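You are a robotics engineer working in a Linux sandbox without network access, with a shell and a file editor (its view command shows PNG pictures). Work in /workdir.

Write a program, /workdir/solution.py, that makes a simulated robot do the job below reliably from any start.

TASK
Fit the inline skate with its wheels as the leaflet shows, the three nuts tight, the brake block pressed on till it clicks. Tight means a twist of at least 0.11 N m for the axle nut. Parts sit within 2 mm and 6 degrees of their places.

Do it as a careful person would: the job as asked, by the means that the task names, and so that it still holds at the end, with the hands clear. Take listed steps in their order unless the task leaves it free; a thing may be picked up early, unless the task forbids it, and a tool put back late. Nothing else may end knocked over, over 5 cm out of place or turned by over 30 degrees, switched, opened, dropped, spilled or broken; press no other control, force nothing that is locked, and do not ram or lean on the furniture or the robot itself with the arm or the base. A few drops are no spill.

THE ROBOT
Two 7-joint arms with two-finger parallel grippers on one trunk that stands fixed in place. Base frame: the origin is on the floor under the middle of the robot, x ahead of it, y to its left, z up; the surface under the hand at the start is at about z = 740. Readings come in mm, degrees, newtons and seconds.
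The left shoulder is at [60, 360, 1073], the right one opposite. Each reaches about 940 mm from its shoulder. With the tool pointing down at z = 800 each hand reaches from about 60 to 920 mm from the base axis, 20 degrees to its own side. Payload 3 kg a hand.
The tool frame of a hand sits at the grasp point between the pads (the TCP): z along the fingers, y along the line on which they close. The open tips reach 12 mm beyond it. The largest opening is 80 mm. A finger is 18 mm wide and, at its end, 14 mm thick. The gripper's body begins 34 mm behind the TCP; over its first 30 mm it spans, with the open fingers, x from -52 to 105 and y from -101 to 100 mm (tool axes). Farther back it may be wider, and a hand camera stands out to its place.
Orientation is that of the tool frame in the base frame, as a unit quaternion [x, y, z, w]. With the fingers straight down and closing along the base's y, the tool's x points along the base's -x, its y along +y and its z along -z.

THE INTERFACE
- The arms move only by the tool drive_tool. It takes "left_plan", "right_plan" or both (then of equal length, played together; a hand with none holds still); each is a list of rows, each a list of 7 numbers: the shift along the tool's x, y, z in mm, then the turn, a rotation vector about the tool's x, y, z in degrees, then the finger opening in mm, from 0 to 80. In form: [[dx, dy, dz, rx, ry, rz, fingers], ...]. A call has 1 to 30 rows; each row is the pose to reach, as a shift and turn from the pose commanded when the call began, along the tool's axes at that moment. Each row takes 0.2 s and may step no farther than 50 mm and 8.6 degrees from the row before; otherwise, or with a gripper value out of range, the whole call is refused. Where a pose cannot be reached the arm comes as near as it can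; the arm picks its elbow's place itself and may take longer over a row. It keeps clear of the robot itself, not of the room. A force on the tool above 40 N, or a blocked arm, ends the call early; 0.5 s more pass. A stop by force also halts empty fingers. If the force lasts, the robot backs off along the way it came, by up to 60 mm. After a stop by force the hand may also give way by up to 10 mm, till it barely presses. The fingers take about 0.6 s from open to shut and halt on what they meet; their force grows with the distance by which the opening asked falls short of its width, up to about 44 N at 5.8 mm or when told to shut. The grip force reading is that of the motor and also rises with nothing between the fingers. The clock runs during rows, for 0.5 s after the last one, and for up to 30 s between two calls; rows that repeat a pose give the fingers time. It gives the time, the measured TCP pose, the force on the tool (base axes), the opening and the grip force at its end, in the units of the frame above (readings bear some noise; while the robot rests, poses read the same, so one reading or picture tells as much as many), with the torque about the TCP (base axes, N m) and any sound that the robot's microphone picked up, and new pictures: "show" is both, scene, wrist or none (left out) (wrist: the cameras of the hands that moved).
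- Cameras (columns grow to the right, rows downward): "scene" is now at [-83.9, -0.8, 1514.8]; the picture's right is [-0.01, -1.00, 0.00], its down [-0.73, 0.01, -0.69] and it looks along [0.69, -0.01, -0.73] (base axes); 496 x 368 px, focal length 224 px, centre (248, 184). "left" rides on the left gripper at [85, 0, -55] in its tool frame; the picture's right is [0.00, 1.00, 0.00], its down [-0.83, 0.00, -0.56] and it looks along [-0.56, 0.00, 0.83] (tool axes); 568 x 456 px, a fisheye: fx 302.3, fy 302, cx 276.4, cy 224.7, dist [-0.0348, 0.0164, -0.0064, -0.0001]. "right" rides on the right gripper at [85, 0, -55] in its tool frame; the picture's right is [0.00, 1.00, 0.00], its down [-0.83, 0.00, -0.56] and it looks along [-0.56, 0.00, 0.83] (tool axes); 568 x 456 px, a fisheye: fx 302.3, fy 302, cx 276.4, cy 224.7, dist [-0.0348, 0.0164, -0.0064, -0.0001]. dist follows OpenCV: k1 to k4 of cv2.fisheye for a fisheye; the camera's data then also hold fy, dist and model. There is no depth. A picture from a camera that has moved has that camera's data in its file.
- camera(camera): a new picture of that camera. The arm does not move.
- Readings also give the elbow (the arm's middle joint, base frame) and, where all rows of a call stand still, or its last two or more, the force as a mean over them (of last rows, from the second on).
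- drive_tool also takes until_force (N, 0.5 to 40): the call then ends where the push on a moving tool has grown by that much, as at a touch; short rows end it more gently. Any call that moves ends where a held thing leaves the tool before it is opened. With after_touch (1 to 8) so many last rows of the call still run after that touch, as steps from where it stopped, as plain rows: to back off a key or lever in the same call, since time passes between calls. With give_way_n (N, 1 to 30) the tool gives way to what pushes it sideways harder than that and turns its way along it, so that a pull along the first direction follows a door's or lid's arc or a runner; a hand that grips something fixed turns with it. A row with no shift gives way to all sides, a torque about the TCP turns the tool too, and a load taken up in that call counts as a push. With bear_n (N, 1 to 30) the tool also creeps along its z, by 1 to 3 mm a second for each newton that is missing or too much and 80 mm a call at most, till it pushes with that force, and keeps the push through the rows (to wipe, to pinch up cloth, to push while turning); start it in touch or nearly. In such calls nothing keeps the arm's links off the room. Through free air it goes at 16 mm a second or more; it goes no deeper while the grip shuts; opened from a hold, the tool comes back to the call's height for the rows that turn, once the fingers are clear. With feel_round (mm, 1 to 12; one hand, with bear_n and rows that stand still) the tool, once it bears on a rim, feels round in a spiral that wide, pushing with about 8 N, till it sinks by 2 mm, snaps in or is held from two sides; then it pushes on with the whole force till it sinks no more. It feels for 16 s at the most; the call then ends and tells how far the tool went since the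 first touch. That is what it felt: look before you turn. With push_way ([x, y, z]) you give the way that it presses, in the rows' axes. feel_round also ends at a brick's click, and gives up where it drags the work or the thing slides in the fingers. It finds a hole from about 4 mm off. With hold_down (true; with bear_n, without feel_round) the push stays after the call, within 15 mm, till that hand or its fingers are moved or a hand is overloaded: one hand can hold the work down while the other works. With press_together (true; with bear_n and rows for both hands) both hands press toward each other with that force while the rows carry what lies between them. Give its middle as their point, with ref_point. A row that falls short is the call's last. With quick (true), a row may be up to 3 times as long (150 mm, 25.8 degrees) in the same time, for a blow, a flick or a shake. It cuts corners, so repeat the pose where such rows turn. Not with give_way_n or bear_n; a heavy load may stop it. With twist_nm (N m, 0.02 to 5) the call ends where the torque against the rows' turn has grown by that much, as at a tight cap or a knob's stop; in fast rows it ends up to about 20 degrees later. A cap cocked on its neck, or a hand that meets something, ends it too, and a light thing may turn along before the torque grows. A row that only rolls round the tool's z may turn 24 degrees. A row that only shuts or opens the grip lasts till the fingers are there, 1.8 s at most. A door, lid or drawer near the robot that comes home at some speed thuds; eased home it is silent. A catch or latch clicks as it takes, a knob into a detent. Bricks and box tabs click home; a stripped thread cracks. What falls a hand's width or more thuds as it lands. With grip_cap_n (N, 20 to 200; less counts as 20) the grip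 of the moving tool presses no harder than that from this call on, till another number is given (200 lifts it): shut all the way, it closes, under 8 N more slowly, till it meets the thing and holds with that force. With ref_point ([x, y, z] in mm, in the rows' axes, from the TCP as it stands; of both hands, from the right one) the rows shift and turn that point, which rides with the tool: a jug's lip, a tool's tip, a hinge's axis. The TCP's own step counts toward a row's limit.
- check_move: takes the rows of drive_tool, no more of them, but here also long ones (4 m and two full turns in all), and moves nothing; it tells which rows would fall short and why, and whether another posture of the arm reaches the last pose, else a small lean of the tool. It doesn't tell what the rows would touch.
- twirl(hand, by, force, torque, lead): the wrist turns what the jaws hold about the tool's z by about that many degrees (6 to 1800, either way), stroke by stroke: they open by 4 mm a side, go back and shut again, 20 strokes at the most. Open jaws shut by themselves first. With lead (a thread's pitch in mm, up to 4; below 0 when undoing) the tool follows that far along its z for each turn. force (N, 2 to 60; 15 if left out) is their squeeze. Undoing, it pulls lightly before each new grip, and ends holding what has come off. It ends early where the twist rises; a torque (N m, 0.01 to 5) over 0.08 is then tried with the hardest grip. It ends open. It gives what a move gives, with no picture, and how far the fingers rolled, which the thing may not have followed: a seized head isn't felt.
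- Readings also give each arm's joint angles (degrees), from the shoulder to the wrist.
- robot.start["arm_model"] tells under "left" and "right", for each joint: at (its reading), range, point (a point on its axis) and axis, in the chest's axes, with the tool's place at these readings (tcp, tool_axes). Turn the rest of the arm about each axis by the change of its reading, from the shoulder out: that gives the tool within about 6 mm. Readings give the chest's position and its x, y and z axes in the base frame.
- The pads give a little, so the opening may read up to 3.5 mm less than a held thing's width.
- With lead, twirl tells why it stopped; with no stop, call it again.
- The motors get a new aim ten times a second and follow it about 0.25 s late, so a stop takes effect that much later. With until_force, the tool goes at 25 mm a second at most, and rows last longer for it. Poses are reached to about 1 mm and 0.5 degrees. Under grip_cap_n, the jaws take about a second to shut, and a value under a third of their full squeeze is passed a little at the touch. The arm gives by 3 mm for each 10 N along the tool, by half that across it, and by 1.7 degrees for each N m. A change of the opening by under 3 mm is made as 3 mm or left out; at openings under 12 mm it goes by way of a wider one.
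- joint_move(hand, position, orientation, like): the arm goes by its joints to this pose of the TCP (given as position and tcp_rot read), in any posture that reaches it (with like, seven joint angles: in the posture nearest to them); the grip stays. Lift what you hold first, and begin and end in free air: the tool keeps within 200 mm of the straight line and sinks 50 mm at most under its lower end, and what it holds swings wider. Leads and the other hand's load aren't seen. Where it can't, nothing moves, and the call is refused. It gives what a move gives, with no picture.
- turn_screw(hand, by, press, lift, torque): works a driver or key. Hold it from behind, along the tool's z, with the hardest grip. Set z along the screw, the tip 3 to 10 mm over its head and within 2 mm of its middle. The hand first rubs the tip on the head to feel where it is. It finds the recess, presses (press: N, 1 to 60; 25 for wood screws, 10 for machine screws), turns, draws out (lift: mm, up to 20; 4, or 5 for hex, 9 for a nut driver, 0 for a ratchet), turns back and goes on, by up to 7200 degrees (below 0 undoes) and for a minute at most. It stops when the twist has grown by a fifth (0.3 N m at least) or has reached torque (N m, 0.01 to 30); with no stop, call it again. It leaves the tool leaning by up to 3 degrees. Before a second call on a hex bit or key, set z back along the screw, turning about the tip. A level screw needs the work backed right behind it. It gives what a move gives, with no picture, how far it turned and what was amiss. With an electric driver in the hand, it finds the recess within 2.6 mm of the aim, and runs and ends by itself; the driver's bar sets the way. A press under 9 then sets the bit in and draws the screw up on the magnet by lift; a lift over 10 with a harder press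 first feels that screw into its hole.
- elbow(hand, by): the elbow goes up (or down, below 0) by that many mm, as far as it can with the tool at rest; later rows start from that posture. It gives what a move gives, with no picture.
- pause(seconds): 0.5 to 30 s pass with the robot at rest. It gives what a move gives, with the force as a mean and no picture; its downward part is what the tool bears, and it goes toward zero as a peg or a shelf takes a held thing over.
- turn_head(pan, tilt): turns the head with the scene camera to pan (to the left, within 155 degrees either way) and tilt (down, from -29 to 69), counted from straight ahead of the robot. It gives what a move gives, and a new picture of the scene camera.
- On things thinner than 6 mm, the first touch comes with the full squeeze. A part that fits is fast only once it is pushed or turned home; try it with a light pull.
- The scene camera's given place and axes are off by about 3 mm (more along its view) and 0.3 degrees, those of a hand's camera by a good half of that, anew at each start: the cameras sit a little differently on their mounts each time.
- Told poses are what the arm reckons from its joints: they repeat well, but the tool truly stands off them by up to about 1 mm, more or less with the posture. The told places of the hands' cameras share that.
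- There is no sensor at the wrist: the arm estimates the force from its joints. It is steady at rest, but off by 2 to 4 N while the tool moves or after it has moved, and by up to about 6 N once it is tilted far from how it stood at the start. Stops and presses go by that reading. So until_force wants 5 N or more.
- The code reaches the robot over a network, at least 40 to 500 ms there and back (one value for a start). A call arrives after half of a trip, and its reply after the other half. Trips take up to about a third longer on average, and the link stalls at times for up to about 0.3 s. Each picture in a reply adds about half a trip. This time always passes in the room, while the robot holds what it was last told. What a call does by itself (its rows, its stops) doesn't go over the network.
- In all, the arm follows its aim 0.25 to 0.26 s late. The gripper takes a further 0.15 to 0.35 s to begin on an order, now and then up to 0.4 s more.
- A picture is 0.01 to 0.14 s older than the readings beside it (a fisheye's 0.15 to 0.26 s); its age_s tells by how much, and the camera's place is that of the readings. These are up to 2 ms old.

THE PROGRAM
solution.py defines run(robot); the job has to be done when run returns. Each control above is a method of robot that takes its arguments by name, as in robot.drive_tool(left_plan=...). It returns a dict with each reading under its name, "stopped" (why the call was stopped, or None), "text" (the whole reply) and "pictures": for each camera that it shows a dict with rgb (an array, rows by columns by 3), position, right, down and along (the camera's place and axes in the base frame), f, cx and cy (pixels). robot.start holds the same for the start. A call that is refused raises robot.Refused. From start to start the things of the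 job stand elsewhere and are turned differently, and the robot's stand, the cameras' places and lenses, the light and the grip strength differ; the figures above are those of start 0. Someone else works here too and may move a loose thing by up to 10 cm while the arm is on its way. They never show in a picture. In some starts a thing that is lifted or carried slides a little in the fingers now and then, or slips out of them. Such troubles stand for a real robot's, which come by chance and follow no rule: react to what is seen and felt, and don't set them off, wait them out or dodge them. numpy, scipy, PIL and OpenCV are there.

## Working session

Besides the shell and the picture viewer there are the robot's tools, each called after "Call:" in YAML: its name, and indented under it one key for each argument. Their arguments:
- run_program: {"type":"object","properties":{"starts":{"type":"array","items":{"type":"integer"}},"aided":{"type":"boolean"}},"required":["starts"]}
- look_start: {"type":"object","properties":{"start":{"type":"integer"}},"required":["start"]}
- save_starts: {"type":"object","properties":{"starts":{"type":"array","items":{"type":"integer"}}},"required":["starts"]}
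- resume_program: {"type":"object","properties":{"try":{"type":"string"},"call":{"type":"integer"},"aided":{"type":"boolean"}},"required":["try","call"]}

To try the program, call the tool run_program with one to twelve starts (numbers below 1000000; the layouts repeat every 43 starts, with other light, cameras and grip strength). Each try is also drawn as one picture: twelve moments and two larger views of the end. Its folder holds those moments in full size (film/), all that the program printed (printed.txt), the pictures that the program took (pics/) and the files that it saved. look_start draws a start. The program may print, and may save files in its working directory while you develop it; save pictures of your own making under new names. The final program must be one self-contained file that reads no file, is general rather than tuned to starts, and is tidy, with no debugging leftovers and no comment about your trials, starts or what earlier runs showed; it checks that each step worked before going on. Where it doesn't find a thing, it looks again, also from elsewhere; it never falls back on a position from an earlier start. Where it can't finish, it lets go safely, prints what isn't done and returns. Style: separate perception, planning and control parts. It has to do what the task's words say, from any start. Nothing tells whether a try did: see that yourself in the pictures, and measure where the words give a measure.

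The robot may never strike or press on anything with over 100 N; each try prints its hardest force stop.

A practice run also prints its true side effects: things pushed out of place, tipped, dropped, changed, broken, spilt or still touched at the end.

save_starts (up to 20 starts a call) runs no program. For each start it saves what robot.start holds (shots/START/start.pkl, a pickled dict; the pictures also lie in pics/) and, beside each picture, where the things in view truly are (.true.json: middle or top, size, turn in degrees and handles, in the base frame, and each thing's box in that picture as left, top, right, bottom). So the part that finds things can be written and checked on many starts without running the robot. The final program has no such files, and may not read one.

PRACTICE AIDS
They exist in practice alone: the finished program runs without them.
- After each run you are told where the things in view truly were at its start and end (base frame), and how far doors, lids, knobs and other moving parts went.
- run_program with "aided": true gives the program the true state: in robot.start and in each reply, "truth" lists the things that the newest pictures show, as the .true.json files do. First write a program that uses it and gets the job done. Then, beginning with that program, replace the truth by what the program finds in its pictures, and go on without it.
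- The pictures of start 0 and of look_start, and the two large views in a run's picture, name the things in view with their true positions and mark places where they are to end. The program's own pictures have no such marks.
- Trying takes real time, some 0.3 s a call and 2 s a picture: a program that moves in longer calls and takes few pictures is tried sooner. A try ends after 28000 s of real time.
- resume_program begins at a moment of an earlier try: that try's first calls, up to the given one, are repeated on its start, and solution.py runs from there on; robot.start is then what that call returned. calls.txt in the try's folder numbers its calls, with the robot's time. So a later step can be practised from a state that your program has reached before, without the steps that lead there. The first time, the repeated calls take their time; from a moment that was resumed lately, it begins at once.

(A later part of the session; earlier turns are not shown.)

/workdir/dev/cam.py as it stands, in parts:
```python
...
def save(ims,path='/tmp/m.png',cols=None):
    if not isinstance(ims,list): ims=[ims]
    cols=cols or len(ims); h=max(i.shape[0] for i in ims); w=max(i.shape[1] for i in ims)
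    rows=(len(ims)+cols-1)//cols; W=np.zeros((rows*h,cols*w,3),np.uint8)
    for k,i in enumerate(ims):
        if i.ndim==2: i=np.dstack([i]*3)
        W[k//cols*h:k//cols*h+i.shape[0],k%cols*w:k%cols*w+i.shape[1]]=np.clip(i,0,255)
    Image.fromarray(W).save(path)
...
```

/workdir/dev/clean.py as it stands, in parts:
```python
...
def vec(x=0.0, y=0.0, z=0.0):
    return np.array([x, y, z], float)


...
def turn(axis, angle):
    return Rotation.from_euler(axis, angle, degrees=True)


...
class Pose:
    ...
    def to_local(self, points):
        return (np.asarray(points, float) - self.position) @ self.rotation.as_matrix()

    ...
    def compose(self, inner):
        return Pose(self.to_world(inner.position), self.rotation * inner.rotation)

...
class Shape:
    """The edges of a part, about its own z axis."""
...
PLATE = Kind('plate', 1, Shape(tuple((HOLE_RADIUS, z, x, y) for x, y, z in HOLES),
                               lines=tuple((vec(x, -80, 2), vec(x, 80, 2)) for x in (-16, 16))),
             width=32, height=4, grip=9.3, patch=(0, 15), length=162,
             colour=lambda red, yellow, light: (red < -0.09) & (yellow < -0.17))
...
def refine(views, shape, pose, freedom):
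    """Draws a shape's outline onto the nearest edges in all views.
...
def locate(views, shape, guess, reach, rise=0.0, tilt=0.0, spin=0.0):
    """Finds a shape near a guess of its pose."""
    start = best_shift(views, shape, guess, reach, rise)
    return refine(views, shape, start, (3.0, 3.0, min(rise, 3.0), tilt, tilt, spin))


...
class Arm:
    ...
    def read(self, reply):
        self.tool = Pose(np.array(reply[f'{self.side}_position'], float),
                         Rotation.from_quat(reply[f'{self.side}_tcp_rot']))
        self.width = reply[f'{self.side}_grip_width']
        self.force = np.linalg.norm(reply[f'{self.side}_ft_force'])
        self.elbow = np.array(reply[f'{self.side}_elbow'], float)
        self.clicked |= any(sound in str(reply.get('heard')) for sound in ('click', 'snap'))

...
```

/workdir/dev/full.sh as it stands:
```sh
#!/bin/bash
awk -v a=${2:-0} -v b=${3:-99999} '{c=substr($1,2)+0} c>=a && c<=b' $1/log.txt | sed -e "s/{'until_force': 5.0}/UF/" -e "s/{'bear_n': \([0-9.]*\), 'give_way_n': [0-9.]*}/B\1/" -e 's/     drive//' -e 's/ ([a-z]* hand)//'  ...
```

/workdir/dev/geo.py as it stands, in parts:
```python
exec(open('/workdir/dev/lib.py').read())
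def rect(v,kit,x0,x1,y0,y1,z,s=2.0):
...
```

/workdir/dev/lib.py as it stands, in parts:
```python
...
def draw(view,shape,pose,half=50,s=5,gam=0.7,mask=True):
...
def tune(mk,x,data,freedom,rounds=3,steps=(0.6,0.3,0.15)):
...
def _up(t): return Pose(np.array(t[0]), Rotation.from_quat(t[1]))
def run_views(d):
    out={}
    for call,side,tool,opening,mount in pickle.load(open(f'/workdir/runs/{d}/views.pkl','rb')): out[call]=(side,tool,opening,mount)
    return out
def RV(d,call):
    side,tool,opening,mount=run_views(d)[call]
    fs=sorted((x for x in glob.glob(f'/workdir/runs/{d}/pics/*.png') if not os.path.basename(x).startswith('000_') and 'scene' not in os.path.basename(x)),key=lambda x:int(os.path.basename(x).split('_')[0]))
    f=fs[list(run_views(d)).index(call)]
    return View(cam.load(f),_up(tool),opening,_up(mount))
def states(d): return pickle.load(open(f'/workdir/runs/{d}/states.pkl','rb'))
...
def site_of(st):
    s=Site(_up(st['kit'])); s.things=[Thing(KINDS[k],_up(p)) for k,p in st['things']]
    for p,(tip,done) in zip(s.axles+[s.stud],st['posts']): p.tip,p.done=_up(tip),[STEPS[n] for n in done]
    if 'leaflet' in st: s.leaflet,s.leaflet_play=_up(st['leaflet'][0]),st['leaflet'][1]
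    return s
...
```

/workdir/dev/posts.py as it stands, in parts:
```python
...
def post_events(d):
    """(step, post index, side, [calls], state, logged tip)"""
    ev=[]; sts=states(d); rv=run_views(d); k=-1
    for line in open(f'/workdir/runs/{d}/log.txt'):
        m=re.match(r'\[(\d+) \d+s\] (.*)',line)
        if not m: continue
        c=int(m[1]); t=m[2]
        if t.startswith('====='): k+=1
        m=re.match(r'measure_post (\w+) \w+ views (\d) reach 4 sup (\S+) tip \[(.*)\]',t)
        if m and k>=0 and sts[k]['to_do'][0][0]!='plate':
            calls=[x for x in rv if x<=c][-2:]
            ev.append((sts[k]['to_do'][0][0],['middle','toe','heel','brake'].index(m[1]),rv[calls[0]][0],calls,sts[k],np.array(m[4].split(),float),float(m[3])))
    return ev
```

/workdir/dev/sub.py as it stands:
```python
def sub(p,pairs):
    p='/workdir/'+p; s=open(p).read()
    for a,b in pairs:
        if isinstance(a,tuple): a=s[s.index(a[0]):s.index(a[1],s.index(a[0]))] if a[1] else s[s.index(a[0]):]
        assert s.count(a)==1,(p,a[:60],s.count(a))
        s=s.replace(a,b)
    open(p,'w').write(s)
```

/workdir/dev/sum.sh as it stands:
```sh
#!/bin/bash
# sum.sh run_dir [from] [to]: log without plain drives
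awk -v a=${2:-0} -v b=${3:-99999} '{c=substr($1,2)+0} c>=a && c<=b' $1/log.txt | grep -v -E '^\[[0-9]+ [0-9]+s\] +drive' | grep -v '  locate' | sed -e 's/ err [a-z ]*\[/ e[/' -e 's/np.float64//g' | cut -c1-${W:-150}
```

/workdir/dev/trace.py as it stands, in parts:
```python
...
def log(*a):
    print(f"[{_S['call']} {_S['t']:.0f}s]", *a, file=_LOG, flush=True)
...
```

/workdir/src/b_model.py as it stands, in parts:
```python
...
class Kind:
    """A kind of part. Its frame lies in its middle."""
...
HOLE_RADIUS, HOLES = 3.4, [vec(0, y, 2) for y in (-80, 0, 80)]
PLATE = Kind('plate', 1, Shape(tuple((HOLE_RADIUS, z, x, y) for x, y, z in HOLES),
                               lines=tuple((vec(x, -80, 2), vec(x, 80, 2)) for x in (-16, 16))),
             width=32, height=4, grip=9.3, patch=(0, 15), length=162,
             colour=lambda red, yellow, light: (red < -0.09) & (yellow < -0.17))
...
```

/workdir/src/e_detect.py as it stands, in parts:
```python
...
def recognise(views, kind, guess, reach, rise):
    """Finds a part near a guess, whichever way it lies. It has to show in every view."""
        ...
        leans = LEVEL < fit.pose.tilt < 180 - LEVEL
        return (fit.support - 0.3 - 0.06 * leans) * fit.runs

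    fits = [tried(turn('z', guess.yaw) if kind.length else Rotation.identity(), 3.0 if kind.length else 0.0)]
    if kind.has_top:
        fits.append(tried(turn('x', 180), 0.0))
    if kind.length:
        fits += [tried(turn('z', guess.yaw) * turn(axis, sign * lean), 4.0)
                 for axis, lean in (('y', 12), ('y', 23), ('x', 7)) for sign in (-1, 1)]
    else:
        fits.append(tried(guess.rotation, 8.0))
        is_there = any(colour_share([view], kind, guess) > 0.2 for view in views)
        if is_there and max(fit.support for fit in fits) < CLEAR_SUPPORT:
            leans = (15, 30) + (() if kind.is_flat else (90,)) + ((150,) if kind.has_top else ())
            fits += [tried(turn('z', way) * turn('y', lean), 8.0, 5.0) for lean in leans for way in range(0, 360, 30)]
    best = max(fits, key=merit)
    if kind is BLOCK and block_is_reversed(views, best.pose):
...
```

Call:
run_program:
  starts: [65,70,64,218]
  aided: true

```text
start 65: the program ran to its end; ended at 600 s after 285 calls; force stops 0; side effects: none; picture: runs/036_start65/film.png
truly, at the start (base frame, mm): wheel bearing middle [495.0, 125.0, 763.0], turned -90.0 degrees; wheel bearing middle [555.0, 125.0, 763.0], turned -90.0 degrees; bearing spacer middle [615.0, 125.0, 765.0], turned -90.0 degrees; skate wheel middle [778.0, -399.0, 764.0], turned -78.0 degrees; axle washer middle [675.0, 125.0, 765.0], turned -90.0 degrees; wheel bearing middle [495.0, 190.0, 763.0], turned -90.0 degrees; wheel bearing middle [555.0, 190.0, 763.0], turned -90.0 degrees; bearing spacer middle [615.0, 190.0, 765.0], turned -90.0 degrees; skate wheel middle [713.0, -495.0, 764.0], turned -133.0 degrees; axle washer middle [675.0, 190.0, 765.0], turned -90.0 degrees; wheel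 bearing middle [495.0, 255.0, 763.0], turned -90.0 degrees; wheel bearing middle [555.0, 255.0, 763.0], turned -90.0 degrees; bearing spacer middle [615.0, 255.0, 765.0], turned -90.0 degrees; skate wheel middle [613.0, -497.0, 764.0], turned 116.0 degrees; axle washer middle [675.0, 255.0, 765.0], turned -90.0 degrees; frame plate middle [495.0, -90.0, 764.0], turned -90.0 degrees
truly, at the end (base frame, mm): wheel bearing middle [497.0, 125.0, 763.0], turned -90.0 degrees; wheel bearing middle [557.0, 125.0, 763.0], turned -90.0 degrees; bearing spacer middle [617.0, 125.0, 765.0], turned -90.0 degrees; skate wheel middle [781.0, -398.0, 764.0], turned -78.0 degrees; axle washer middle [677.0, 126.0, 765.0], turned -90.0 degrees; wheel bearing middle [497.0, 190.0, 763.0], turned -90.0 degrees; wheel bearing middle [557.0, 190.0, 763.0], turned -90.0 degrees; bearing spacer middle [617.0, 190.0, 765.0], turned -90.0 degrees; skate wheel middle [717.0, -494.0, 764.0], turned -133.0 degrees; axle washer middle [598.0, -99.0, 818.0], turned -91.0 degrees; wheel bearing middle [557.0, 255.0, 763.0], turned -90.0 degrees; bearing spacer middle [617.0, 255.0, 765.0], turned -90.0 degrees; skate wheel middle [617.0, -497.0, 764.0], turned 117.0 degrees; axle washer middle [677.0, 256.0, 765.0], turned -90.0 degrees; frame plate middle [599.0, -99.0, 815.0], turned -90.0 degrees; axle nut middle [462.0, -361.0, 760.0], turned 2.0 degrees
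Trying again, as the test let the plate fall
The skate is fitted.
calls 285 robot time 599.6 real min 19.2

start 70: the program ran to its end; ended at 1530 s after 1016 calls; force stops 2, the hardest at 40 N; side effects: none; picture: runs/036_start70/film.png
truly, at the start (base frame, mm): wheel bearing middle [495.0, 225.0, 763.0], turned -90.0 degrees; wheel bearing middle [555.0, 225.0, 763.0], turned -90.0 degrees; bearing spacer middle [615.0, 225.0, 765.0], turned -90.0 degrees; skate wheel middle [697.0, -206.0, 764.0], turned 150.0 degrees; axle washer middle [675.0, 225.0, 765.0], turned -90.0 degrees; wheel bearing middle [495.0, 290.0, 763.0], turned -90.0 degrees; wheel bearing middle [555.0, 290.0, 763.0], turned -90.0 degrees; bearing spacer middle [615.0, 290.0, 765.0], turned -90.0 degrees; skate wheel middle [566.0, -307.0, 764.0], turned 74.0 degrees; axle washer middle [675.0, 290.0, 765.0], turned -90.0 degrees; wheel bearing middle [495.0, 355.0, 763.0], turned -90.0 degrees; wheel bearing middle [555.0, 355.0, 763.0], turned -90.0 degrees; bearing spacer middle [615.0, 355.0, 765.0], turned -90.0 degrees; skate wheel middle [676.0, -399.0, 764.0], turned -145.0 degrees; axle washer middle [675.0, 355.0, 765.0], turned -90.0 degrees; frame plate middle [495.0, 10.0, 764.0], turned -90.0 degrees
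truly, at the end (base frame, mm): wheel bearing middle [497.0, 227.0, 763.0], turned -90.0 degrees; wheel bearing middle [557.0, 227.0, 763.0], turned -90.0 degrees; bearing spacer middle [617.0, 227.0, 765.0], turned -90.0 degrees; skate wheel middle [699.0, -204.0, 764.0], turned 150.0 degrees; axle washer middle [677.0, 227.0, 765.0], turned -90.0 degrees; wheel bearing middle [557.0, 292.0, 763.0], turned -90.0 degrees; bearing spacer middle [617.0, 292.0, 765.0], turned -90.0 degrees; skate wheel middle [568.0, -305.0, 764.0], turned 74.0 degrees; axle washer middle [598.0, 2.0, 815.0], turned -97.0 degrees; bearing spacer middle [617.0, 357.0, 765.0], turned -90.0 degrees; skate wheel middle [678.0, -397.0, 764.0], turned -145.0 degrees; axle washer middle [677.0, 357.0, 765.0], turned -90.0 degrees; frame plate middle [555.0, 21.0, 754.0], turned -89.0 degrees; axle nut middle [508.0, 120.0, 760.0], turned 108.0 degrees; axle nut middle [516.0, -89.0, 762.0], turned 91.0 degrees; axle nut middle [654.0, -311.0, 760.0], turned 14.0 degrees
Trying again, as the test let the plate fall
Trying again, as the right arm was stopped: stopped in row 6 (right hand): the force on the tool passed its limit at 40 N (the readings are from after the stop)
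Trying again, as the right arm was stopped: stopped in row 4 (right hand): the force on the tool passed its limit at 40 N (the readings are from after the stop)
Trying again, as the nut slipped out of the left hand
Stopped, as the nut does not go onto the middle axle.
Not done: nut on the middle axle.
calls 1016 robot time 1530.0 real min 70.0

start 64: the program ran to its end; ended at 527 s after 242 calls; force stops 0; side effects: none; picture: runs/036_start64/film.png
truly, at the start (base frame, mm): wheel bearing middle [645.0, 125.0, 763.0], turned -90.0 degrees; wheel bearing middle [705.0, 125.0, 763.0], turned -90.0 degrees; bearing spacer middle [765.0, 125.0, 765.0], turned -90.0 degrees; skate wheel middle [786.0, -536.0, 762.0], turned 151.0 degrees; axle washer middle [825.0, 125.0, 765.0], turned -90.0 degrees; wheel bearing middle [645.0, 190.0, 763.0], turned -90.0 degrees; wheel bearing middle [705.0, 190.0, 763.0], turned -90.0 degrees; bearing spacer middle [765.0, 190.0, 765.0], turned -90.0 degrees; skate wheel middle [903.0, -314.0, 764.0], turned 119.0 degrees; axle washer middle [825.0, 190.0, 765.0], turned -90.0 degrees; wheel bearing middle [645.0, 255.0, 763.0], turned -90.0 degrees; wheel bearing middle [705.0, 255.0, 763.0], turned -90.0 degrees; bearing spacer middle [765.0, 255.0, 765.0], turned -90.0 degrees; skate wheel middle [797.0, -423.0, 764.0], turned 119.0 degrees; axle washer middle [825.0, 255.0, 765.0], turned -90.0 degrees; frame plate middle [645.0, -90.0, 764.0], turned -90.0 degrees
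truly, at the end (base frame, mm): wheel bearing middle [647.0, 125.0, 763.0], turned -90.0 degrees; wheel bearing middle [707.0, 125.0, 763.0], turned -90.0 degrees; bearing spacer middle [767.0, 126.0, 765.0], turned -90.0 degrees; skate wheel middle [789.0, -538.0, 761.0], turned 145.0 degrees; axle washer middle [827.0, 126.0, 765.0], turned -90.0 degrees; wheel bearing middle [647.0, 190.0, 763.0], turned -90.0 degrees; wheel bearing middle [707.0, 190.0, 763.0], turned -90.0 degrees; bearing spacer middle [767.0, 191.0, 765.0], turned -90.0 degrees; skate wheel middle [906.0, -313.0, 764.0], turned 119.0 degrees; axle washer middle [749.0, -100.0, 818.0], turned -91.0 degrees; wheel bearing middle [647.0, 255.0, 763.0], turned -90.0 degrees; wheel bearing middle [707.0, 255.0, 763.0], turned -90.0 degrees; bearing spacer middle [767.0, 256.0, 765.0], turned -90.0 degrees; skate wheel middle [800.0, -422.0, 764.0], turned 119.0 degrees; axle washer middle [827.0, 256.0, 765.0], turned -90.0 degrees; frame plate middle [748.0, -100.0, 815.0], turned -90.0 degrees
Trying again, as the test let the plate fall
Trying again, as the nut slipped out of the right hand
The skate is fitted.
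calls 242 robot time 527.3 real min 18.0

start 218: the program ran to its end; ended at 489 s after 218 calls; force stops 0; side effects: none; picture: runs/036_start218/film.png
truly, at the start (base frame, mm): wheel bearing middle [595.0, 175.0, 763.0], turned -90.0 degrees; wheel bearing middle [655.0, 175.0, 763.0], turned -90.0 degrees; bearing spacer middle [715.0, 175.0, 765.0], turned -90.0 degrees; skate wheel middle [700.0, -247.0, 764.0], turned 16.0 degrees; axle washer middle [775.0, 175.0, 765.0], turned -90.0 degrees; wheel bearing middle [595.0, 240.0, 763.0], turned -90.0 degrees; wheel bearing middle [655.0, 240.0, 763.0], turned -90.0 degrees; bearing spacer middle [715.0, 240.0, 765.0], turned -90.0 degrees; skate wheel middle [792.0, -422.0, 764.0], turned -117.0 degrees; axle washer middle [775.0, 240.0, 765.0], turned -90.0 degrees; wheel bearing middle [595.0, 305.0, 763.0], turned -90.0 degrees; wheel bearing middle [655.0, 305.0, 763.0], turned -90.0 degrees; bearing spacer middle [715.0, 305.0, 765.0], turned -90.0 degrees; skate wheel middle [681.0, -393.0, 764.0], turned -3.0 degrees; axle washer middle [775.0, 305.0, 765.0], turned -90.0 degrees; frame plate middle [595.0, -40.0, 764.0], turned -90.0 degrees
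truly, at the end (base frame, mm): wheel bearing middle [596.0, 175.0, 763.0], turned -90.0 degrees; wheel bearing middle [656.0, 175.0, 763.0], turned -90.0 degrees; bearing spacer middle [716.0, 175.0, 765.0], turned -90.0 degrees; skate wheel middle [701.0, -247.0, 764.0], turned 16.0 degrees; axle washer middle [776.0, 175.0, 765.0], turned -90.0 degrees; wheel bearing middle [596.0, 240.0, 763.0], turned -90.0 degrees; wheel bearing middle [656.0, 240.0, 763.0], turned -90.0 degrees; bearing spacer middle [716.0, 240.0, 765.0], turned -90.0 degrees; skate wheel middle [793.0, -422.0, 764.0], turned -117.0 degrees; axle washer middle [697.0, -51.0, 818.0], turned -94.0 degrees; wheel bearing middle [596.0, 305.0, 763.0], turned -90.0 degrees; wheel bearing middle [656.0, 305.0, 763.0], turned -90.0 degrees; bearing spacer middle [716.0, 305.0, 765.0], turned -90.0 degrees; skate wheel middle [682.0, -393.0, 764.0], turned -3.0 degrees; axle washer middle [776.0, 305.0, 765.0], turned -90.0 degrees; frame plate middle [697.0, -50.0, 815.0], turned -90.0 degrees
Trying again, as the test let the plate fall
The skate is fitted.
calls 218 robot time 489.1 real min 16.3
```

```bash
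cd /workdir && for s in 65 64 218; do echo "-- $s"; W=150 dev/sum.sh runs/036_start$s | sed -n '/DROP/,/===== washer/p' | grep -v -E "measure_post|detect|check_load" | head -14; done; echo "-- 70";  W=150 dev/sum.sh runs/036_start70 | sed -n '/DROP/,/===== washer/p' | grep -v -E "detect" | head -34
```

```text
-- 65
[57 106s] DROP at [50.7  9.2 96.7]
[58 107s] PRINT Trying again, as the test let the plate fall
[65 116s] recognise plate views 3 [50.2  8.2  2. ] tilt 0.0 sup 0.88 n 214 e[-0.6 -0.7  0.5] tilt 0 (2.6s cpu)
[69 129s]     elbow r 0 {'by': 300} [544.6 -81.2 792.5] h-0.1 t31.9 w 45.9 F [-3. -1.  1.] e26  
[70 129s] recognise plate views 2 [50.8  8.6  1.3] tilt 0.0 sup 0.62 n 144 e[ 0.  -0.3 -0.2] tilt 0 (4.0s cpu)
[82 152s] recognise plate views 3 [  51.8 -107.7    1.7] tilt 0.0 sup 0.82 n 216 e[-0.  -0.6  0.2] tilt 0 (2.5s cpu)
[82 152s] slide plate from [50.1  8.7  1.6] tilt 0 by [   0.03 -160.      0.  ] h0 t32 (5.3s cpu)
[87 163s] recognise plate views 2 [  52.8 -107.7    0.1] tilt 0.0 sup 0.74 n 144 e[ 1.  -0.6 -1.4] tilt 0 (2.0s cpu)
[100 181s] recognise plate views 3 [  36.  -116.8    2.2] tilt 5.6 sup 0.89 n 216 e[-0.8  0.3  0.7] tilt 0 (2.2s cpu)
[100 181s] slide plate from [  52.1 -107.9    1. ] tilt 0 by [-17.32 -10.     0.  ] h0 t0 (5.2s cpu)
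[104 190s] recognise plate views 2 [  37.8 -116.9    0.1] tilt 0.0 sup 0.71 n 144 e[ 1.   0.2 -1.4] tilt 0 (3.1s cpu)
[116 208s] recognise plate views 3 [  42.3 -135.1    1.4] tilt 0.0 sup 0.83 n 216 e[-0.5  0.  -0.2] tilt 0 (2.3s cpu)
[116 208s] slide plate from [  37.8 -116.9    0.1] tilt 0 by [  5.18 -19.32   0.  ] h0 t0 (5.1s cpu)
[120 218s] recognise plate views 2 [  42.7 -135.     1.6] tilt 0.0 sup 0.66 n 129 e[-0.1  0.1  0.1] tilt 0 (2.9s cpu)
-- 64
[57 118s] DROP at [ 57.   -5.8 103.3]
[58 119s] PRINT Trying again, as the test let the plate fall
[65 127s] recognise plate views 3 [56.5 -6.6  1.4] tilt 0.0 sup 0.74 n 216 e[-0.8 -0.8 -0.5] tilt 0 (2.6s cpu)
[69 138s] recognise plate views 2 [56.7 -6.9  1.2] tilt 0.0 sup 0.77 n 144 e[-0.6 -1.1 -0.7] tilt 0 (4.1s cpu)
[82 163s] recognise plate views 3 [  58.3 -137.6    2. ] tilt 6.7 sup 0.84 n 216 e[-0.9  0.2  0.1] tilt 0 (2.2s cpu)
[82 163s] slide plate from [56.  -7.   1.6] tilt 0 by [   0.12 -140.      0.  ] h0 t32 (5.0s cpu)
[87 172s] recognise plate views 2 [  59.  -138.1    1.1] tilt 0.0 sup 0.77 n 144 e[-0.2 -0.3 -0.8] tilt 0 (3.2s cpu)
[98 192s] pick plate right ok=True h90 t0 open 46 exact True rel 0 cost 2.9 
[100 194s]     elbow r 0 {'by': 300} [ 686.9 -253.4  801.9] h89.5 t0.3 w 31.1 F [-2.  0. -2.] e12  
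[113 210s] try_on plate ok=True height -16.3 (seat -16.5) 
[114 212s] ===== washer middle axle real 6 min
-- 218
[55 100s] DROP at [39.7  1.1 94.5]
[56 102s] PRINT Trying again, as the test let the plate fall
[63 110s] recognise plate views 3 [39.2 -0.1  1.4] tilt 0.0 sup 0.89 n 215 e[-0.4 -0.2  0.5] tilt 0 (2.6s cpu)
[68 124s] recognise plate views 2 [39.4 -0.2  1.3] tilt 0.0 sup 0.82 n 144 e[-0.2 -0.3  0.4] tilt 0 (3.9s cpu)
[80 148s] recognise plate views 3 [  40.  -139.1    1.5] tilt 0.0 sup 0.88 n 216 e[-0.  -0.3  0.6] tilt 0 (2.0s cpu)
[80 148s] slide plate from [38.9 -0.2  1.6] tilt 0 by [  -0.48 -140.      0.  ] h-0 t18 (5.0s cpu)
[84 159s] recognise plate views 2 [  40.2 -138.7    1. ] tilt 0.0 sup 0.80 n 129 e[0.2 0.2 0.1] tilt 0 (2.9s cpu)
[92 173s] pick plate right ok=True h90 t0 open 46 exact True rel 0 cost 4.0 
[95 178s]     elbow r 0 {'by': 300} [626.3 -54.9 823. ] h90.3 t0.0 w 30.9 F [-0.  0. -1.] e8  
[105 192s] try_on plate ok=True height -18.0 (seat -16.5) 
[106 193s] ===== washer middle axle real 5 min
-- 70
[55 103s] DROP at [ 56.3 -34.8 115.2]
[56 104s] PRINT Trying again, as the test let the plate fall
[62 112s] recognise plate views 3 [ 55.9 -35.9   2.3] tilt 6.5 sup 0.86 n 215 e[-0.  -0.5  0.9] tilt 0 (2.3s cpu)
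[67 124s] recognise plate views 2 [ 56.5 -35.6   1.6] tilt 0.0 sup 0.74 n 144 e[ 0.6 -0.3  0.2] tilt 0 (4.2s cpu)
[74 141s] recognise plate views 3 [ 56.2 -36.1   2. ] tilt 6.0 sup 0.86 n 216 e[ 0.3 -0.7  0.6] tilt 0 (2.2s cpu)
[79 153s] recognise plate views 2 [ 55.8 -35.9   2. ] tilt 0.0 sup 0.76 n 143 e[-0.  -0.6  0.6] tilt 0 (4.2s cpu)
[92 178s] recognise plate views 3 [  36.3 -110.5    1.9] tilt 6.1 sup 0.85 n 216 e[ 0.4 -0.1  0.5] tilt 0 (2.2s cpu)
[92 178s] slide plate from [ 55.8 -35.9   2. ] tilt 0 by [-20.71 -77.27   0.  ] h-0 t32 (5.1s cpu)
[98 189s] recognise plate views 3 [  36.4 -110.4    2. ] tilt 5.9 sup 0.85 n 216 e[ 0.5 -0.1  0.6] tilt 0 (2.2s cpu)
[104 201s] recognise plate views 2 [  90.5 -462.8   -7.2] tilt 8.0 sup 0.29 n 57  
[104 201s] recognise plate views 3 [258.9 -47.4  10.2] tilt 0.0 sup 0.00 n 0  
[104 201s] recognise plate views 3 [  36.8 -125.7   -1.4] tilt 14.4 sup 0.60 n 216  (2.3s cpu)
[104 201s] recognise plate views 3 [ 37.2 -90.8   0.7] tilt 0.0 sup 0.47 n 216  (2.5s cpu)
[110 218s] recognise plate views 3 [275.1 -45.9  11.4] tilt 0.0 sup 0.00 n 0  
[110 218s] recognise plate views 3 [ 37.  -95.   -1.3] tilt 14.4 sup 0.62 n 216  (2.1s cpu)
[110 218s] recognise plate views 3 [  36.4 -129.6    1.4] tilt 6.9 sup 0.57 n 213  (2.5s cpu)
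[116 233s] recognise plate views 3 [  37.  -127.    -1.9] tilt 14.0 sup 0.60 n 216  (2.2s cpu)
[116 233s] recognise plate views 3 [ 37.2 -94.9  -1.5] tilt 16.9 sup 0.61 n 216  (2.5s cpu)
[116 233s] recognise plate views 3 [ -59.5 -171.1    2.5] tilt 22.3 sup 0.53 n 202  (1.7s cpu)
[120 246s] recognise plate views 2 [ -68.2 -173.4    5.5] tilt 0.0 sup 0.39 n 144  (3.2s cpu)
[122 251s] recognise plate views 3 [ -60.8 -166.    -1.5] tilt 0.0 sup 0.35 n 216  (4.9s cpu)
[124 257s] recognise plate views 3 [ -60.5 -180.     2.1] tilt 13.9 sup 0.44 n 216  (4.9s cpu)
[130 273s] PRINT Trying again, as the right arm was stopped: stopped in row 6 (right hand): the force on the tool passed its limit at 40 N (the readin
[138 282s] recognise plate views 3 [  37.3 -129.9    0.9] tilt 0.0 sup 0.53 n 200  (1.7s cpu)
[138 282s] recognise plate views 3 [  37.  -153.4    1.1] tilt 0.0 sup 0.47 n 206  (1.7s cpu)
[144 295s] recognise plate views 3 [ 302.1 -105.3   -2.2] tilt 21.1 sup 0.61 n 164  
[149 306s] recognise plate views 2 [ 310.8 -107.8   -6.5] tilt 9.2 sup 0.62 n 144  (2.0s cpu)
[156 316s] recognise plate views 3 [ 309.7 -140.2   -5. ] tilt 12.5 sup 0.59 n 215  (1.8s cpu)
[162 326s] recognise plate views 3 [ 309.  -144.2   -3.5] tilt 12.5 sup 0.62 n 216  (1.7s cpu)
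[168 336s] recognise plate views 3 [308.8  47.5  -0.7] tilt 8.6 sup 0.62 n 187  
[175 351s] recognise plate views 3 [317.8 277.8 -16.6] tilt 8.7 sup 0.00 n 0  (1.0s cpu)
[175 351s] recognise plate views 3 [345.9 241.4 -19.1] tilt 0.0 sup 0.00 n 0  
[175 351s] recognise plate views 3 [ 312.5 -176.3   -6.4] tilt 7.3 sup 0.33 n 134  
[175 351s] recognise plate views 2 [360.6 276.5 -10. ] tilt 0.0 sup 0.00 n 0  
```

```bash
cd /workdir && cat > /tmp/t4.py <<'E'
exec(open('/workdir/dev/lib.py').read())
d='036_start70'; rv=list(run_views(d)); kit=_up(states(d)[0]['kit'])
g=kit.compose(Pose(vec(36.3,-110.5,2),turn('z',0)))
i=rv.index(92); vs=[RV(d,k) for k in rv[i-2:i+1]]
best=max((locate(vs,PLATE.shape,Pose(g.position,turn('z',y)),3,0.5,0,3) for y in range(-20,21,4)),key=lambda f:f.support); print(best.support,best.pose.yaw)
i=rv.index(98); v2=[RV(d,k) for k in rv[i-1:i+1]]
cam.save([draw(v,PLATE.shape,best.pose,150,2) for v in (vs[0],v2[0])],cols=2)
E
python3 /tmp/t4.py; grep -E "measure_post" runs/036_start65/log.txt | cut -c1-100; n=$(grep "try_on nut" runs/036_start65/log.txt | tail -1| sed -e 's/\[\([0-9]*\) .*/\1/'); W=150 dev/full.sh runs/036_start65 $n 999 | head -24
```

```text
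0.7373517342573399 -0.3765328700950186
[138 243s] measure_post middle axle views 2 reach 4 sup 0.80 tip [101.3 -10.1  80.1] 
[138 243s] measure_post toe axle views 2 reach 4 sup 0.79 tip [101.1 -90.4  80.7] 
[138 243s] measure_post heel axle views 2 reach 4 sup 0.76 tip [101.3  70.3  80.3] 
[150 264s] measure_post middle axle views 2 reach 4 sup 0.61 tip [103.4  -9.5  81.3] 
[175 300s] measure_post middle axle views 2 reach 4 sup 0.54 tip [103.1  -9.8  81.3] 
[221 395s] measure_post middle axle views 2 reach 4 sup 0.50 tip [103.3  -9.5  81.4] 
[243 424s] l 9 UF [598.8 -99.3 844.3] h0.0 t0.3 w 21.0 F [-1.  1.  1.] e16 row 7: TOUCH 
[243 424s] try_on nut ok=True height 0.4 (seat -4.7) 
[244 425s] l 2  [597.8 -99.4 844.4] h0.0 t0.3 w 26.0 F [-2.  2.  1.] e16  
[245 426s] l 2  [598.7 -99.4 844.7] h0.0 t0.3 w 29.0 F [-1.  1.  0.] e16  
[246 427s] l 2  [598.6 -99.4 844.6] h0.0 t0.3 w 29.0 F [-1.  1.  0.] e16  
[247 432s] l 17  [599.  -99.3 844. ] h-170.1 t0.2 w 20.4 F [ 2. -1. -1.] e41  
[248 439s] l 24  [599.7 -99.8 843.3] h-170.1 t0.3 w 20.4 F [0. 2. 1.] e41  
[249 445s] l 24  [599.  -99.1 842.9] h-170.4 t0.2 w 20.4 F [ 2. -1. -1.] e41  
[250 452s] l 24  [599.3 -99.1 842.1] h-170.2 t0.3 w 20.4 F [ 2.  1. -0.] e41  
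[251 458s] l 24  [599.5 -99.2 841.6] h-170.5 t0.2 w 20.4 F [ 1. -1.  0.] e42  
[252 464s] l 24  [599.6 -99.6 840.5] h-170.4 t0.2 w 20.4 F [ 0. -0. -0.] e42  
[253 471s] l 24  [599.3 -99.3 840.4] h-170.2 t0.2 w 20.4 F [ 2. -0. -0.] e42  
[254 478s] l 24  [599.5 -99.3 839.7] h-170.5 t0.2 w 20.4 F [ 1. -0. -1.] e42  
[255 485s] l 24  [598.8 -99.3 839.3] h-170.1 t0.4 w 20.4 F [-3.  1. -1.] e42  
[256 486s] l 2  [598.8 -99.3 839.3] h-170.1 t0.4 w 28.3 F [-3.  1. -1.] e42  
[257 493s] l 29  [598.3 -99.3 839.6] h50.1 t0.3 w 28.3 F [-1. -0. -0.] e10  
[258 513s]     twirl l 0 {'by': 360, 'force': 15, 'torque': 0.22, 'lead': 1.0} [598.5 -99.1 839.2] h-130.2 t0.3 w 33.5 F [-2.  0. -1.] e30  
[259 513s]   rolled 360.0 3 [([598.0, -99.0, 829.0], -167.0)] 
[260 516s] l 10  [598.3 -98.8 839.4] h-9.9 t0.4 w 21.1 F [-2.  0. -0.] e10  
[261 518s] l 2  [598.3 -98.8 839.4] h-10.0 t0.4 w 28.1 F [-2.  1. -0.] e10  
[262 520s] l 9  [598.7 -99.1 839.4] h49.8 t0.3 w 28.1 F [-1.  1. -1.] e1  
[263 521s] l 3  [598.2 -99.7 839.2] h50.3 t0.2 w 28.1 F [-1.  2.  0.] e1  
[264 522s] l 3  [598.3 -98.6 839. ] h49.7 t0.2 w 28.1 F [-1.  1. -0.] e1  
[265 524s] l 3  [ 598.4 -100.2  839.9] h50.2 t0.1 w 28.1 F [-1.  2.  0.] e1  
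```

View /tmp/m.png

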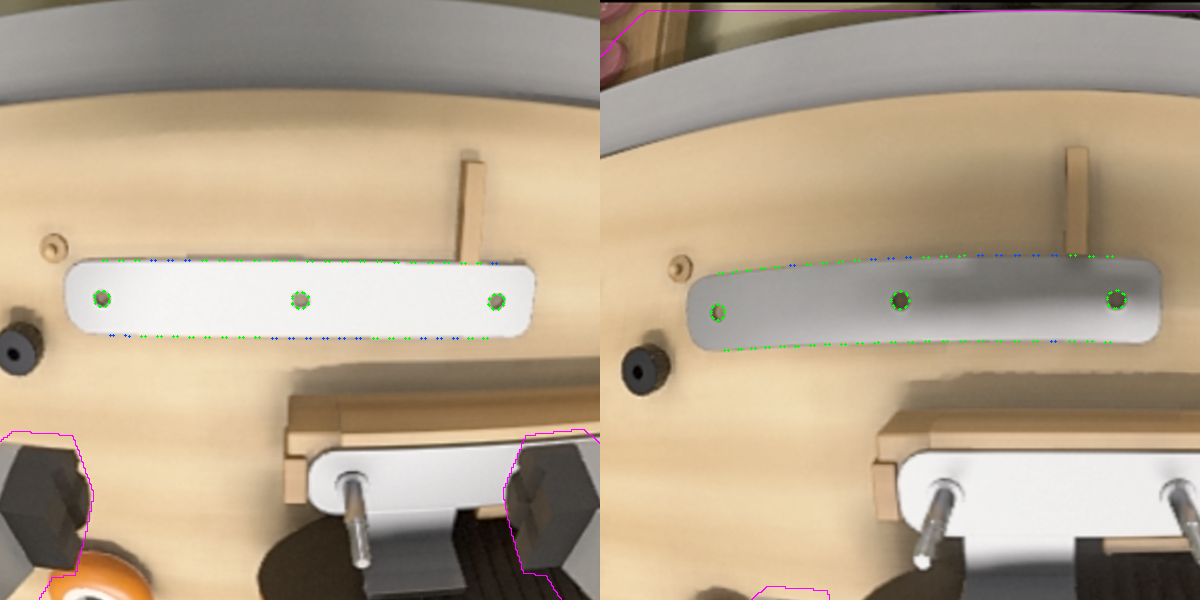

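```bash
cd /workdir && cat > /tmp/t5.py <<'E'
exec(open('/workdir/dev/lib.py').read())
import re
def mk(w,zl,L,r,h):
    cs=[(w,L-r),(w-0.293*r,L-0.293*r),(w-r,L)]
    half=[vec(x,y,2) for x,y in cs+[(-x,y) for x,y in cs[::-1]]]
    lines=[(a*vec(1,s,1),b*vec(1,s,1)) for a,b in zip(half,half[1:]) for s in (-1,1)]
    lines+=[(vec(x,y-6,zl),vec(x,y+6,zl)) for x in (-w,w) for y in (-65,0,65)]
    return Shape(tuple((h,2,0,y) for y in (-80,0,80)),lines=tuple(lines))
data=[]
for d in ['036_start70','036_start64','036_start218','035_start20','035_start24','035_start29']:
    rv=list(run_views(d)); kit=_up(states(d)[0]['kit']); n=0
    for l in open(f'/workdir/runs/{d}/log.txt'):
        m=re.match(r'\[(\d+) .*recognise plate views (\d) \[(.*?)\] tilt (\S+) sup (\S+)',l)
        if m and float(m[5])>0.68 and int(m[1])>40 and n<3:
            c=int(m[1]); i=rv.index(c); vs=[RV(d,k) for k in rv[i-int(m[2])+1:i+1]]; n+=1
            p=np.array(m[3].split(),float)
            f=max((locate(vs,PLATE.shape,kit.compose(Pose(p,turn('z',y))),2,0.5,0,3) for y in (-8,-4,0,4,8)),key=lambda f:f.support)
            data.append((vs,f.pose))
pickle.dump(0,open('/tmp/x','wb'))
print(np.array([refine(vs,PLATE.shape,p,(1,1,1,0,0,1)).support for vs,p in data]))
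x,fits=tune(mk,dict(w=16,zl=2,L=95,r=11,h=3.4),data,(1,1,1,0,0,1),steps=(0.8,0.4,0.2))
x,fits=tune(mk,x,data,(1,1,1,0,0,1),steps=(0.5,0.2))
print(np.array([refine(vs,mk(**x),f.pose,(1,1,1,4,4,1)).pose.tilt for (vs,p),f in zip(data,fits)]))
E
python3 /tmp/t5.py
```

```text
[0.76 0.74 0.75 0.69 0.74 0.77 0.79 0.89 0.82 0.76 0.72]
{'w': 15.8, 'zl': 1.8, 'L': 96.4, 'r': 9.2, 'h': 3.4} [0.85 0.75 0.83 0.68 0.83 0.8  0.81 0.84 0.84 0.82 0.76]
{'w': 15.8, 'zl': 1.8, 'L': 96.4, 'r': 9.2, 'h': 3.4} [0.85 0.75 0.83 0.68 0.83 0.8  0.81 0.84 0.84 0.82 0.76]
[1.92 0.43 1.47 0.51 1.71 0.28 0.55 0.39 0.32 0.43 0.61]
```

```bash
cd /workdir && python3 - <<'E'
exec(open('/workdir/dev/sub.py').read())
sub('src/b_model.py',[('''PLATE = Kind('plate', 1, Shape(tuple((HOLE_RADIUS, z, x, y) for x, y, z in HOLES),
                               lines=tuple((vec(x, -80, 2), vec(x, 80, 2)) for x in (-16, 16))),
''','''# Of the plate's long edges only short pieces count, lest any straight edge should pass for it.
PLATE_END = [vec(x, y, 2) for x, y in ((15.8, 87.2), (13.1, 93.7), (6.6, 96.4), (-6.6, 96.4), (-13.1, 93.7), (-15.8, 87.2))]
PLATE_EDGES = [(start * vec(1, side, 1), end * vec(1, side, 1))
               for start, end in zip(PLATE_END, PLATE_END[1:]) for side in (-1, 1)]
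PLATE_EDGES += [(vec(x, y - 6, 1.8), vec(x, y + 6, 1.8)) for x in (-15.8, 15.8) for y in (-65, 0, 65)]
PLATE = Kind('plate', 1, Shape(tuple((HOLE_RADIUS, z, x, y) for x, y, z in HOLES), lines=tuple(PLATE_EDGES)),
''')])
sub('src/e_detect.py',[("for axis, lean in (('y', 12), ('y', 23), ('x', 7)) for sign","for axis, lean in (('y', 16), ('y', 28), ('x', 7)) for sign")])
E
dev/build.sh trace; W=170 dev/sum.sh runs/036_start70 | grep -E "PRINT|find_on|slide|=====|try_on plate" | head -12; W=170 dev/full.sh runs/036_start70 125 131
cat > /tmp/t6.py <<'E'
exec(open('/workdir/dev/lib.py').read())
import re
d='036_start70'; s=site_of(states(d)[0]); s.things=[t for t in s.things if t.kind is not PLATE]
rv=list(run_views(d))
for l in open(f'/workdir/runs/{d}/log.txt'):
    m=re.match(r'\[(\d+) .*recognise plate views (\d) \[(.*?)\] tilt (\S+) sup (\S+)',l)
    if m and float(m[5])>0.43 and 60<int(m[1])<200:
        c=int(m[1]); i=rv.index(c); vs=[RV(d,k) for k in rv[i-int(m[2])+1:i+1]]; p=np.array(m[3].split(),float)
        f=recognise(vs,PLATE,s.kit.compose(Pose(p)),7.0,9.0)
        print(c,p,m[4],m[5],'->',s.kit.to_local(f.pose.position).round(),'%.0f %.2f'%(f.pose.tilt,f.support))
E
python3 /tmp/t6.py
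```

```text
1900 /workdir/solution.py
[43 77s] ===== plate middle axle real 2 min
[56 104s] PRINT Trying again, as the test let the plate fall
[92 178s] slide plate from [ 55.8 -35.9   2. ] tilt 0 by [-20.71 -77.27   0.  ] h-0 t32 (5.1s cpu)
[130 273s] PRINT Trying again, as the right arm was stopped: stopped in row 6 (right hand): the force on the tool passed its limit at 40 N (the readings are from after th
[216 445s] PRINT Trying again, as the right arm was stopped: stopped in row 4 (right hand): the force on the tool passed its limit at 40 N (the readings are from after th
[251 507s] try_on plate ok=False height 5.1 (seat -16.5) 
[264 522s] try_on plate ok=False height 4.7 (seat -16.5) 
[276 544s] try_on plate ok=False height 4.6 (seat -16.5) 
[286 562s] try_on plate ok=True height -16.1 (seat -16.5) 
[287 564s] ===== washer middle axle real 15 min
[310 603s] ===== nut middle axle real 16 min
[759 1176s] PRINT Trying again, as the nut slipped out of the left hand
[125 264s] r 4  [ 434.6 -169.1  783.5] h-0.1 t0.3 w 0.0 F [3. 2. 2.] e6  
[126 266s] r 2  [ 434.6 -169.1  783.5] h-0.0 t0.3 w 0.0 F [3. 2. 2.] e6  
[127 267s] r 3  [ 435.4 -170.   783.7] h-0.0 t0.3 w 0.0 F [3. 4. 2.] e6  
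[128 268s] r 3  [ 434.5 -170.1  783.7] h-0.0 t0.2 w 0.0 F [1. 3. 1.] e5  
[129 271s] r 12 UF [ 434.3 -169.7  761.3] h-0.0 t0.3 w 0.0 F [2. 3. 2.] e6  
[130 273s] r 10 {'bear_n': 9.0, 'push_way': [-2.801963331976531e-11, -2.876913555167235e-07, 0.9999999999999587]} [ 439.  -169.5  752.4] h-0.0 t0.2 w 9.2 F [1. 3. 2.] e6 
[130 273s] PRINT Trying again, as the right arm was stopped: stopped in row 6: the force on the tool passed its limit at 40 N (the readings are from after the stop)
[131 275s] r 2  [ 437.9 -169.6  752.6] h0.0 t0.3 w 17.0 F [1. 3. 2.] e6  
62 [ 55.9 -35.9   2.3] 6.5 0.86 -> [ 56. -36.   2.] 0 0.85
67 [ 56.5 -35.6   1.6] 0.0 0.74 -> [ 56. -36.   2.] 0 0.75
74 [ 56.2 -36.1   2. ] 6.0 0.86 -> [ 56. -36.   2.] 0 0.83
79 [ 55.8 -35.9   2. ] 0.0 0.76 -> [ 56. -36.   2.] 0 0.79
92 [  36.3 -110.5    1.9] 6.1 0.85 -> [  36. -110.    2.] 0 0.82
98 [  36.4 -110.4    2. ] 5.9 0.85 -> [  37. -110.    2.] 0 0.82
104 [  36.8 -125.7   -1.4] 14.4 0.60 -> [  37. -124.    2.] 0 0.33
104 [ 37.2 -90.8   0.7] 0.0 0.47 -> [ 37. -91.   2.] 0 0.30
110 [ 37.  -95.   -1.3] 14.4 0.62 -> [ 37. -91.   2.] 0 0.30
110 [  36.4 -129.6    1.4] 6.9 0.57 -> [  37. -123.    2.] 0 0.28
116 [  37.  -127.    -1.9] 14.0 0.60 -> [  37. -130.    2.] 0 0.33
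116 [ 37.2 -94.9  -1.5] 16.9 0.61 -> [ 37. -91.   2.] 0 0.31
116 [ -59.5 -171.1    2.5] 22.3 0.53 -> [ -60. -173.    5.] 0 0.00
124 [ -60.5 -180.     2.1] 13.9 0.44 -> [ -59. -175.    6.] 28 0.30
138 [  37.3 -129.9    0.9] 0.0 0.53 -> [  37. -130.    1.] 0 0.31
138 [  37.  -153.4    1.1] 0.0 0.47 -> [  36. -148.    2.] 0 0.26
144 [ 302.1 -105.3   -2.2] 21.1 0.61 -> [299. -99.  -6.] 33 0.52
149 [ 310.8 -107.8   -6.5] 9.2 0.62 -> [ 307. -114.    0.] 16 0.36
156 [ 309.7 -140.2   -5. ] 12.5 0.59 -> [ 315. -134.  -14.] 0 0.26
162 [ 309.  -144.2   -3.5] 12.5 0.62 -> [ 312. -151.   -2.] 29 0.40
168 [308.8  47.5  -0.7] 8.6 0.62 -> [315.  51.  -4.] 29 0.41
184 [ -60.1 -176.    -2.2] 0.0 0.44 -> [ -63. -182.  -12.] 0 0.00
184 [ 36.6 -95.    1.6] 9.1 0.61 -> [  35. -102.   -7.] 0 0.00
190 [ -59.6 -244.3    2.2] 22.2 0.52 -> [ -60. -243.    5.] 0 0.00
190 [302.6 -78.8  -2.4] 20.8 0.53 -> [294. -79.  -3.] 32 0.51
```

```bash
cd /workdir && W=165 dev/full.sh runs/036_start70 228 287 | grep -v -E "measure_post|detect" | grep -E "check_load|try_on|UF|pick|B10|recognise" | head -30; for k in "lower bearing" spacer wheel "upper bearing" plate washer nut "brake block"; do echo -n "$k: "; grep -h "proud $k" runs/030*/log.txt runs/035*/log.txt | awk '{print $NF}' | sort -n | awk '{a[NR]=$1} END{print NR,a[1],a[int(NR/10)+1],a[int(NR/2)+1],a[int(NR*0.9)+1],a[NR]}'; done;  for k in "lower bearing" spacer wheel "upper bearing" plate washer nut "brake block"; do echo -n "$k height-seat: "; grep -h "try_on $k ok=True" runs/030*/log.txt runs/035*/log.txt | sed -e 's/.*height //' -e 's/(seat//' -e 's/).*//' | awk '{print $1-$2}' | sort -n | awk '{a[NR]=$1} END{print NR,a[1],a[int(NR/10)+1],a[int(NR/2)+1],a[int(NR*0.9)+1],a[NR]}'; done; grep -h "ok=False" runs/030*/log.txt runs/035*/log.txt | grep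 try_on | awk '{print $4,$5}' | sort | uniq -c
```

```text
[229 469s] recognise plate views 3 [  36.5 -144.7    2.4] tilt 0.0 sup 0.49 n 186  (4.2s cpu)
[232 476s] recognise plate views 3 [  36.5 -144.2    2.4] tilt 0.0 sup 0.52 n 185  (4.2s cpu)
[237 489s] r 9 UF [ 531.6 -158.2  764.6] h89.8 t0.0 w 46.0 F [2. 4. 2.] e15 row 9: TOUCH 
[240 492s] check_load views 1 load [-26.54  -0.02  10.73] tilt 0.2 yaw -0.2 w 31.0  
[240 492s] pick plate right ok=True h90 t0 open 46 exact True rel 0 cost 0.1 
[248 502s] check_load views 3 load [-29.74  -0.1   10.86] tilt 0.0 yaw -0.2 w 31.0  
[250 505s] r 10 UF [597.  -28.9 845.4] h90.2 t0.0 w 31.0 F [2. 2. 1.] e18 row 4: TOUCH 
[251 507s] try_on plate ok=False height 5.1 (seat -16.5) 
[257 512s] check_load views 3 load [-32.5   -0.08  10.62] tilt 0.1 yaw 0.5 w 31.0  
[263 521s] r 10 UF [597.1 -32.1 845.5] h90.1 t0.0 w 31.0 F [2. 3. 2.] e18 row 5: TOUCH 
[264 522s] try_on plate ok=False height 4.7 (seat -16.5) 
[268 527s] r 10 UF [598.  -32.4 844.9] h90.3 t0.3 w 31.0 F [1. 3. 2.] e17 row 5: TOUCH 
[269 530s] r 8 B10 [598.7 -32.4 840.6] h90.5 t1.3 w 31.0 F [-2.  3.  8.] e18  
[270 532s] r 8 B10 [598.7 -32.4 840. ] h90.3 t1.6 w 31.0 F [0. 4. 9.] e18  
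[271 534s] r 8 B10 [598.8 -32.3 838.6] h90.3 t1.4 w 31.0 F [1. 1. 9.] e18  
[272 536s] r 8 B10 [598.8 -32.2 837.4] h90.3 t1.4 w 31.2 F [1. 1. 9.] e18  
[273 539s] r 8 B10 [598.8 -32.2 836.9] h90.3 t1.4 w 31.2 F [1. 1. 9.] e18  
[274 541s] r 8 B10 [598.7 -32.3 836.9] h90.3 t1.4 w 31.2 F [1. 1. 9.] e18  
[276 544s] try_on plate ok=False height 4.6 (seat -16.5) 
[281 552s] r 10 UF [596.5 -32.6 837.3] h90.3 t0.2 w 31.2 F [1. 3. 0.] e18 row 8: TOUCH 
[282 554s] r 8 B10 [596.6 -32.4 836. ] h90.0 t0.5 w 31.2 F [1. 2. 8.] e18  
[283 556s] r 8 B10 [596.7 -32.4 834. ] h90.0 t0.5 w 31.2 F [1. 1. 8.] e18  
[284 558s] r 8 B10 [596.8 -32.7 828.8] h89.8 t0.7 w 31.0 F [0. 1. 9.] e18  
[285 561s] r 8 B10 [596.9 -32.7 828.7] h89.8 t0.7 w 31.0 F [-0.  0. 10.] e18  
[286 562s] try_on plate ok=True height -16.1 (seat -16.5) 
lower bearing: 75 -1.0 -0.3 0.2 0.8 7.7
spacer: 10 -0.3 -0.1 0.7 1.6 1.6
wheel: 75 -1.0 -0.3 0.3 1.2 1.9
upper bearing: 78 -1.5 -0.9 -0.3 0.5 5.2
plate: 2 -0.7 -0.7 -0.4 -0.4 -0.4
washer: 33 -0.8 -0.3 0.1 0.5 0.7
nut: 67 -0.4 0.4 1.0 1.6 2.4
brake block: 23 -2.2 -1.9 -1.3 -0.3 0.2
lower bearing height-seat: 72 19.7 20.4 21.6 22.6 24.9
spacer height-seat: 72 -1.5 -0.5 -0.1 8.8 15.3
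wheel height-seat: 72 -1.8 -0.6 0.3 1.2 7.2
upper bearing height-seat: 72 4 4.6 5.4 6.2 9.2
plate height-seat: 23 -1.8 -1 -0.1 0.7 2
washer height-seat: 69 -0.9 -0.1 1.2 2 2.5
nut height-seat: 69 4.9 6.3 6.7 7.5 8.5
brake block height-seat: 21 -0.9 -0.7 -0.3 0.4 2.5
     21 nut ok=False
      2 plate ok=False
      1 spacer ok=False
     12 washer ok=False
```

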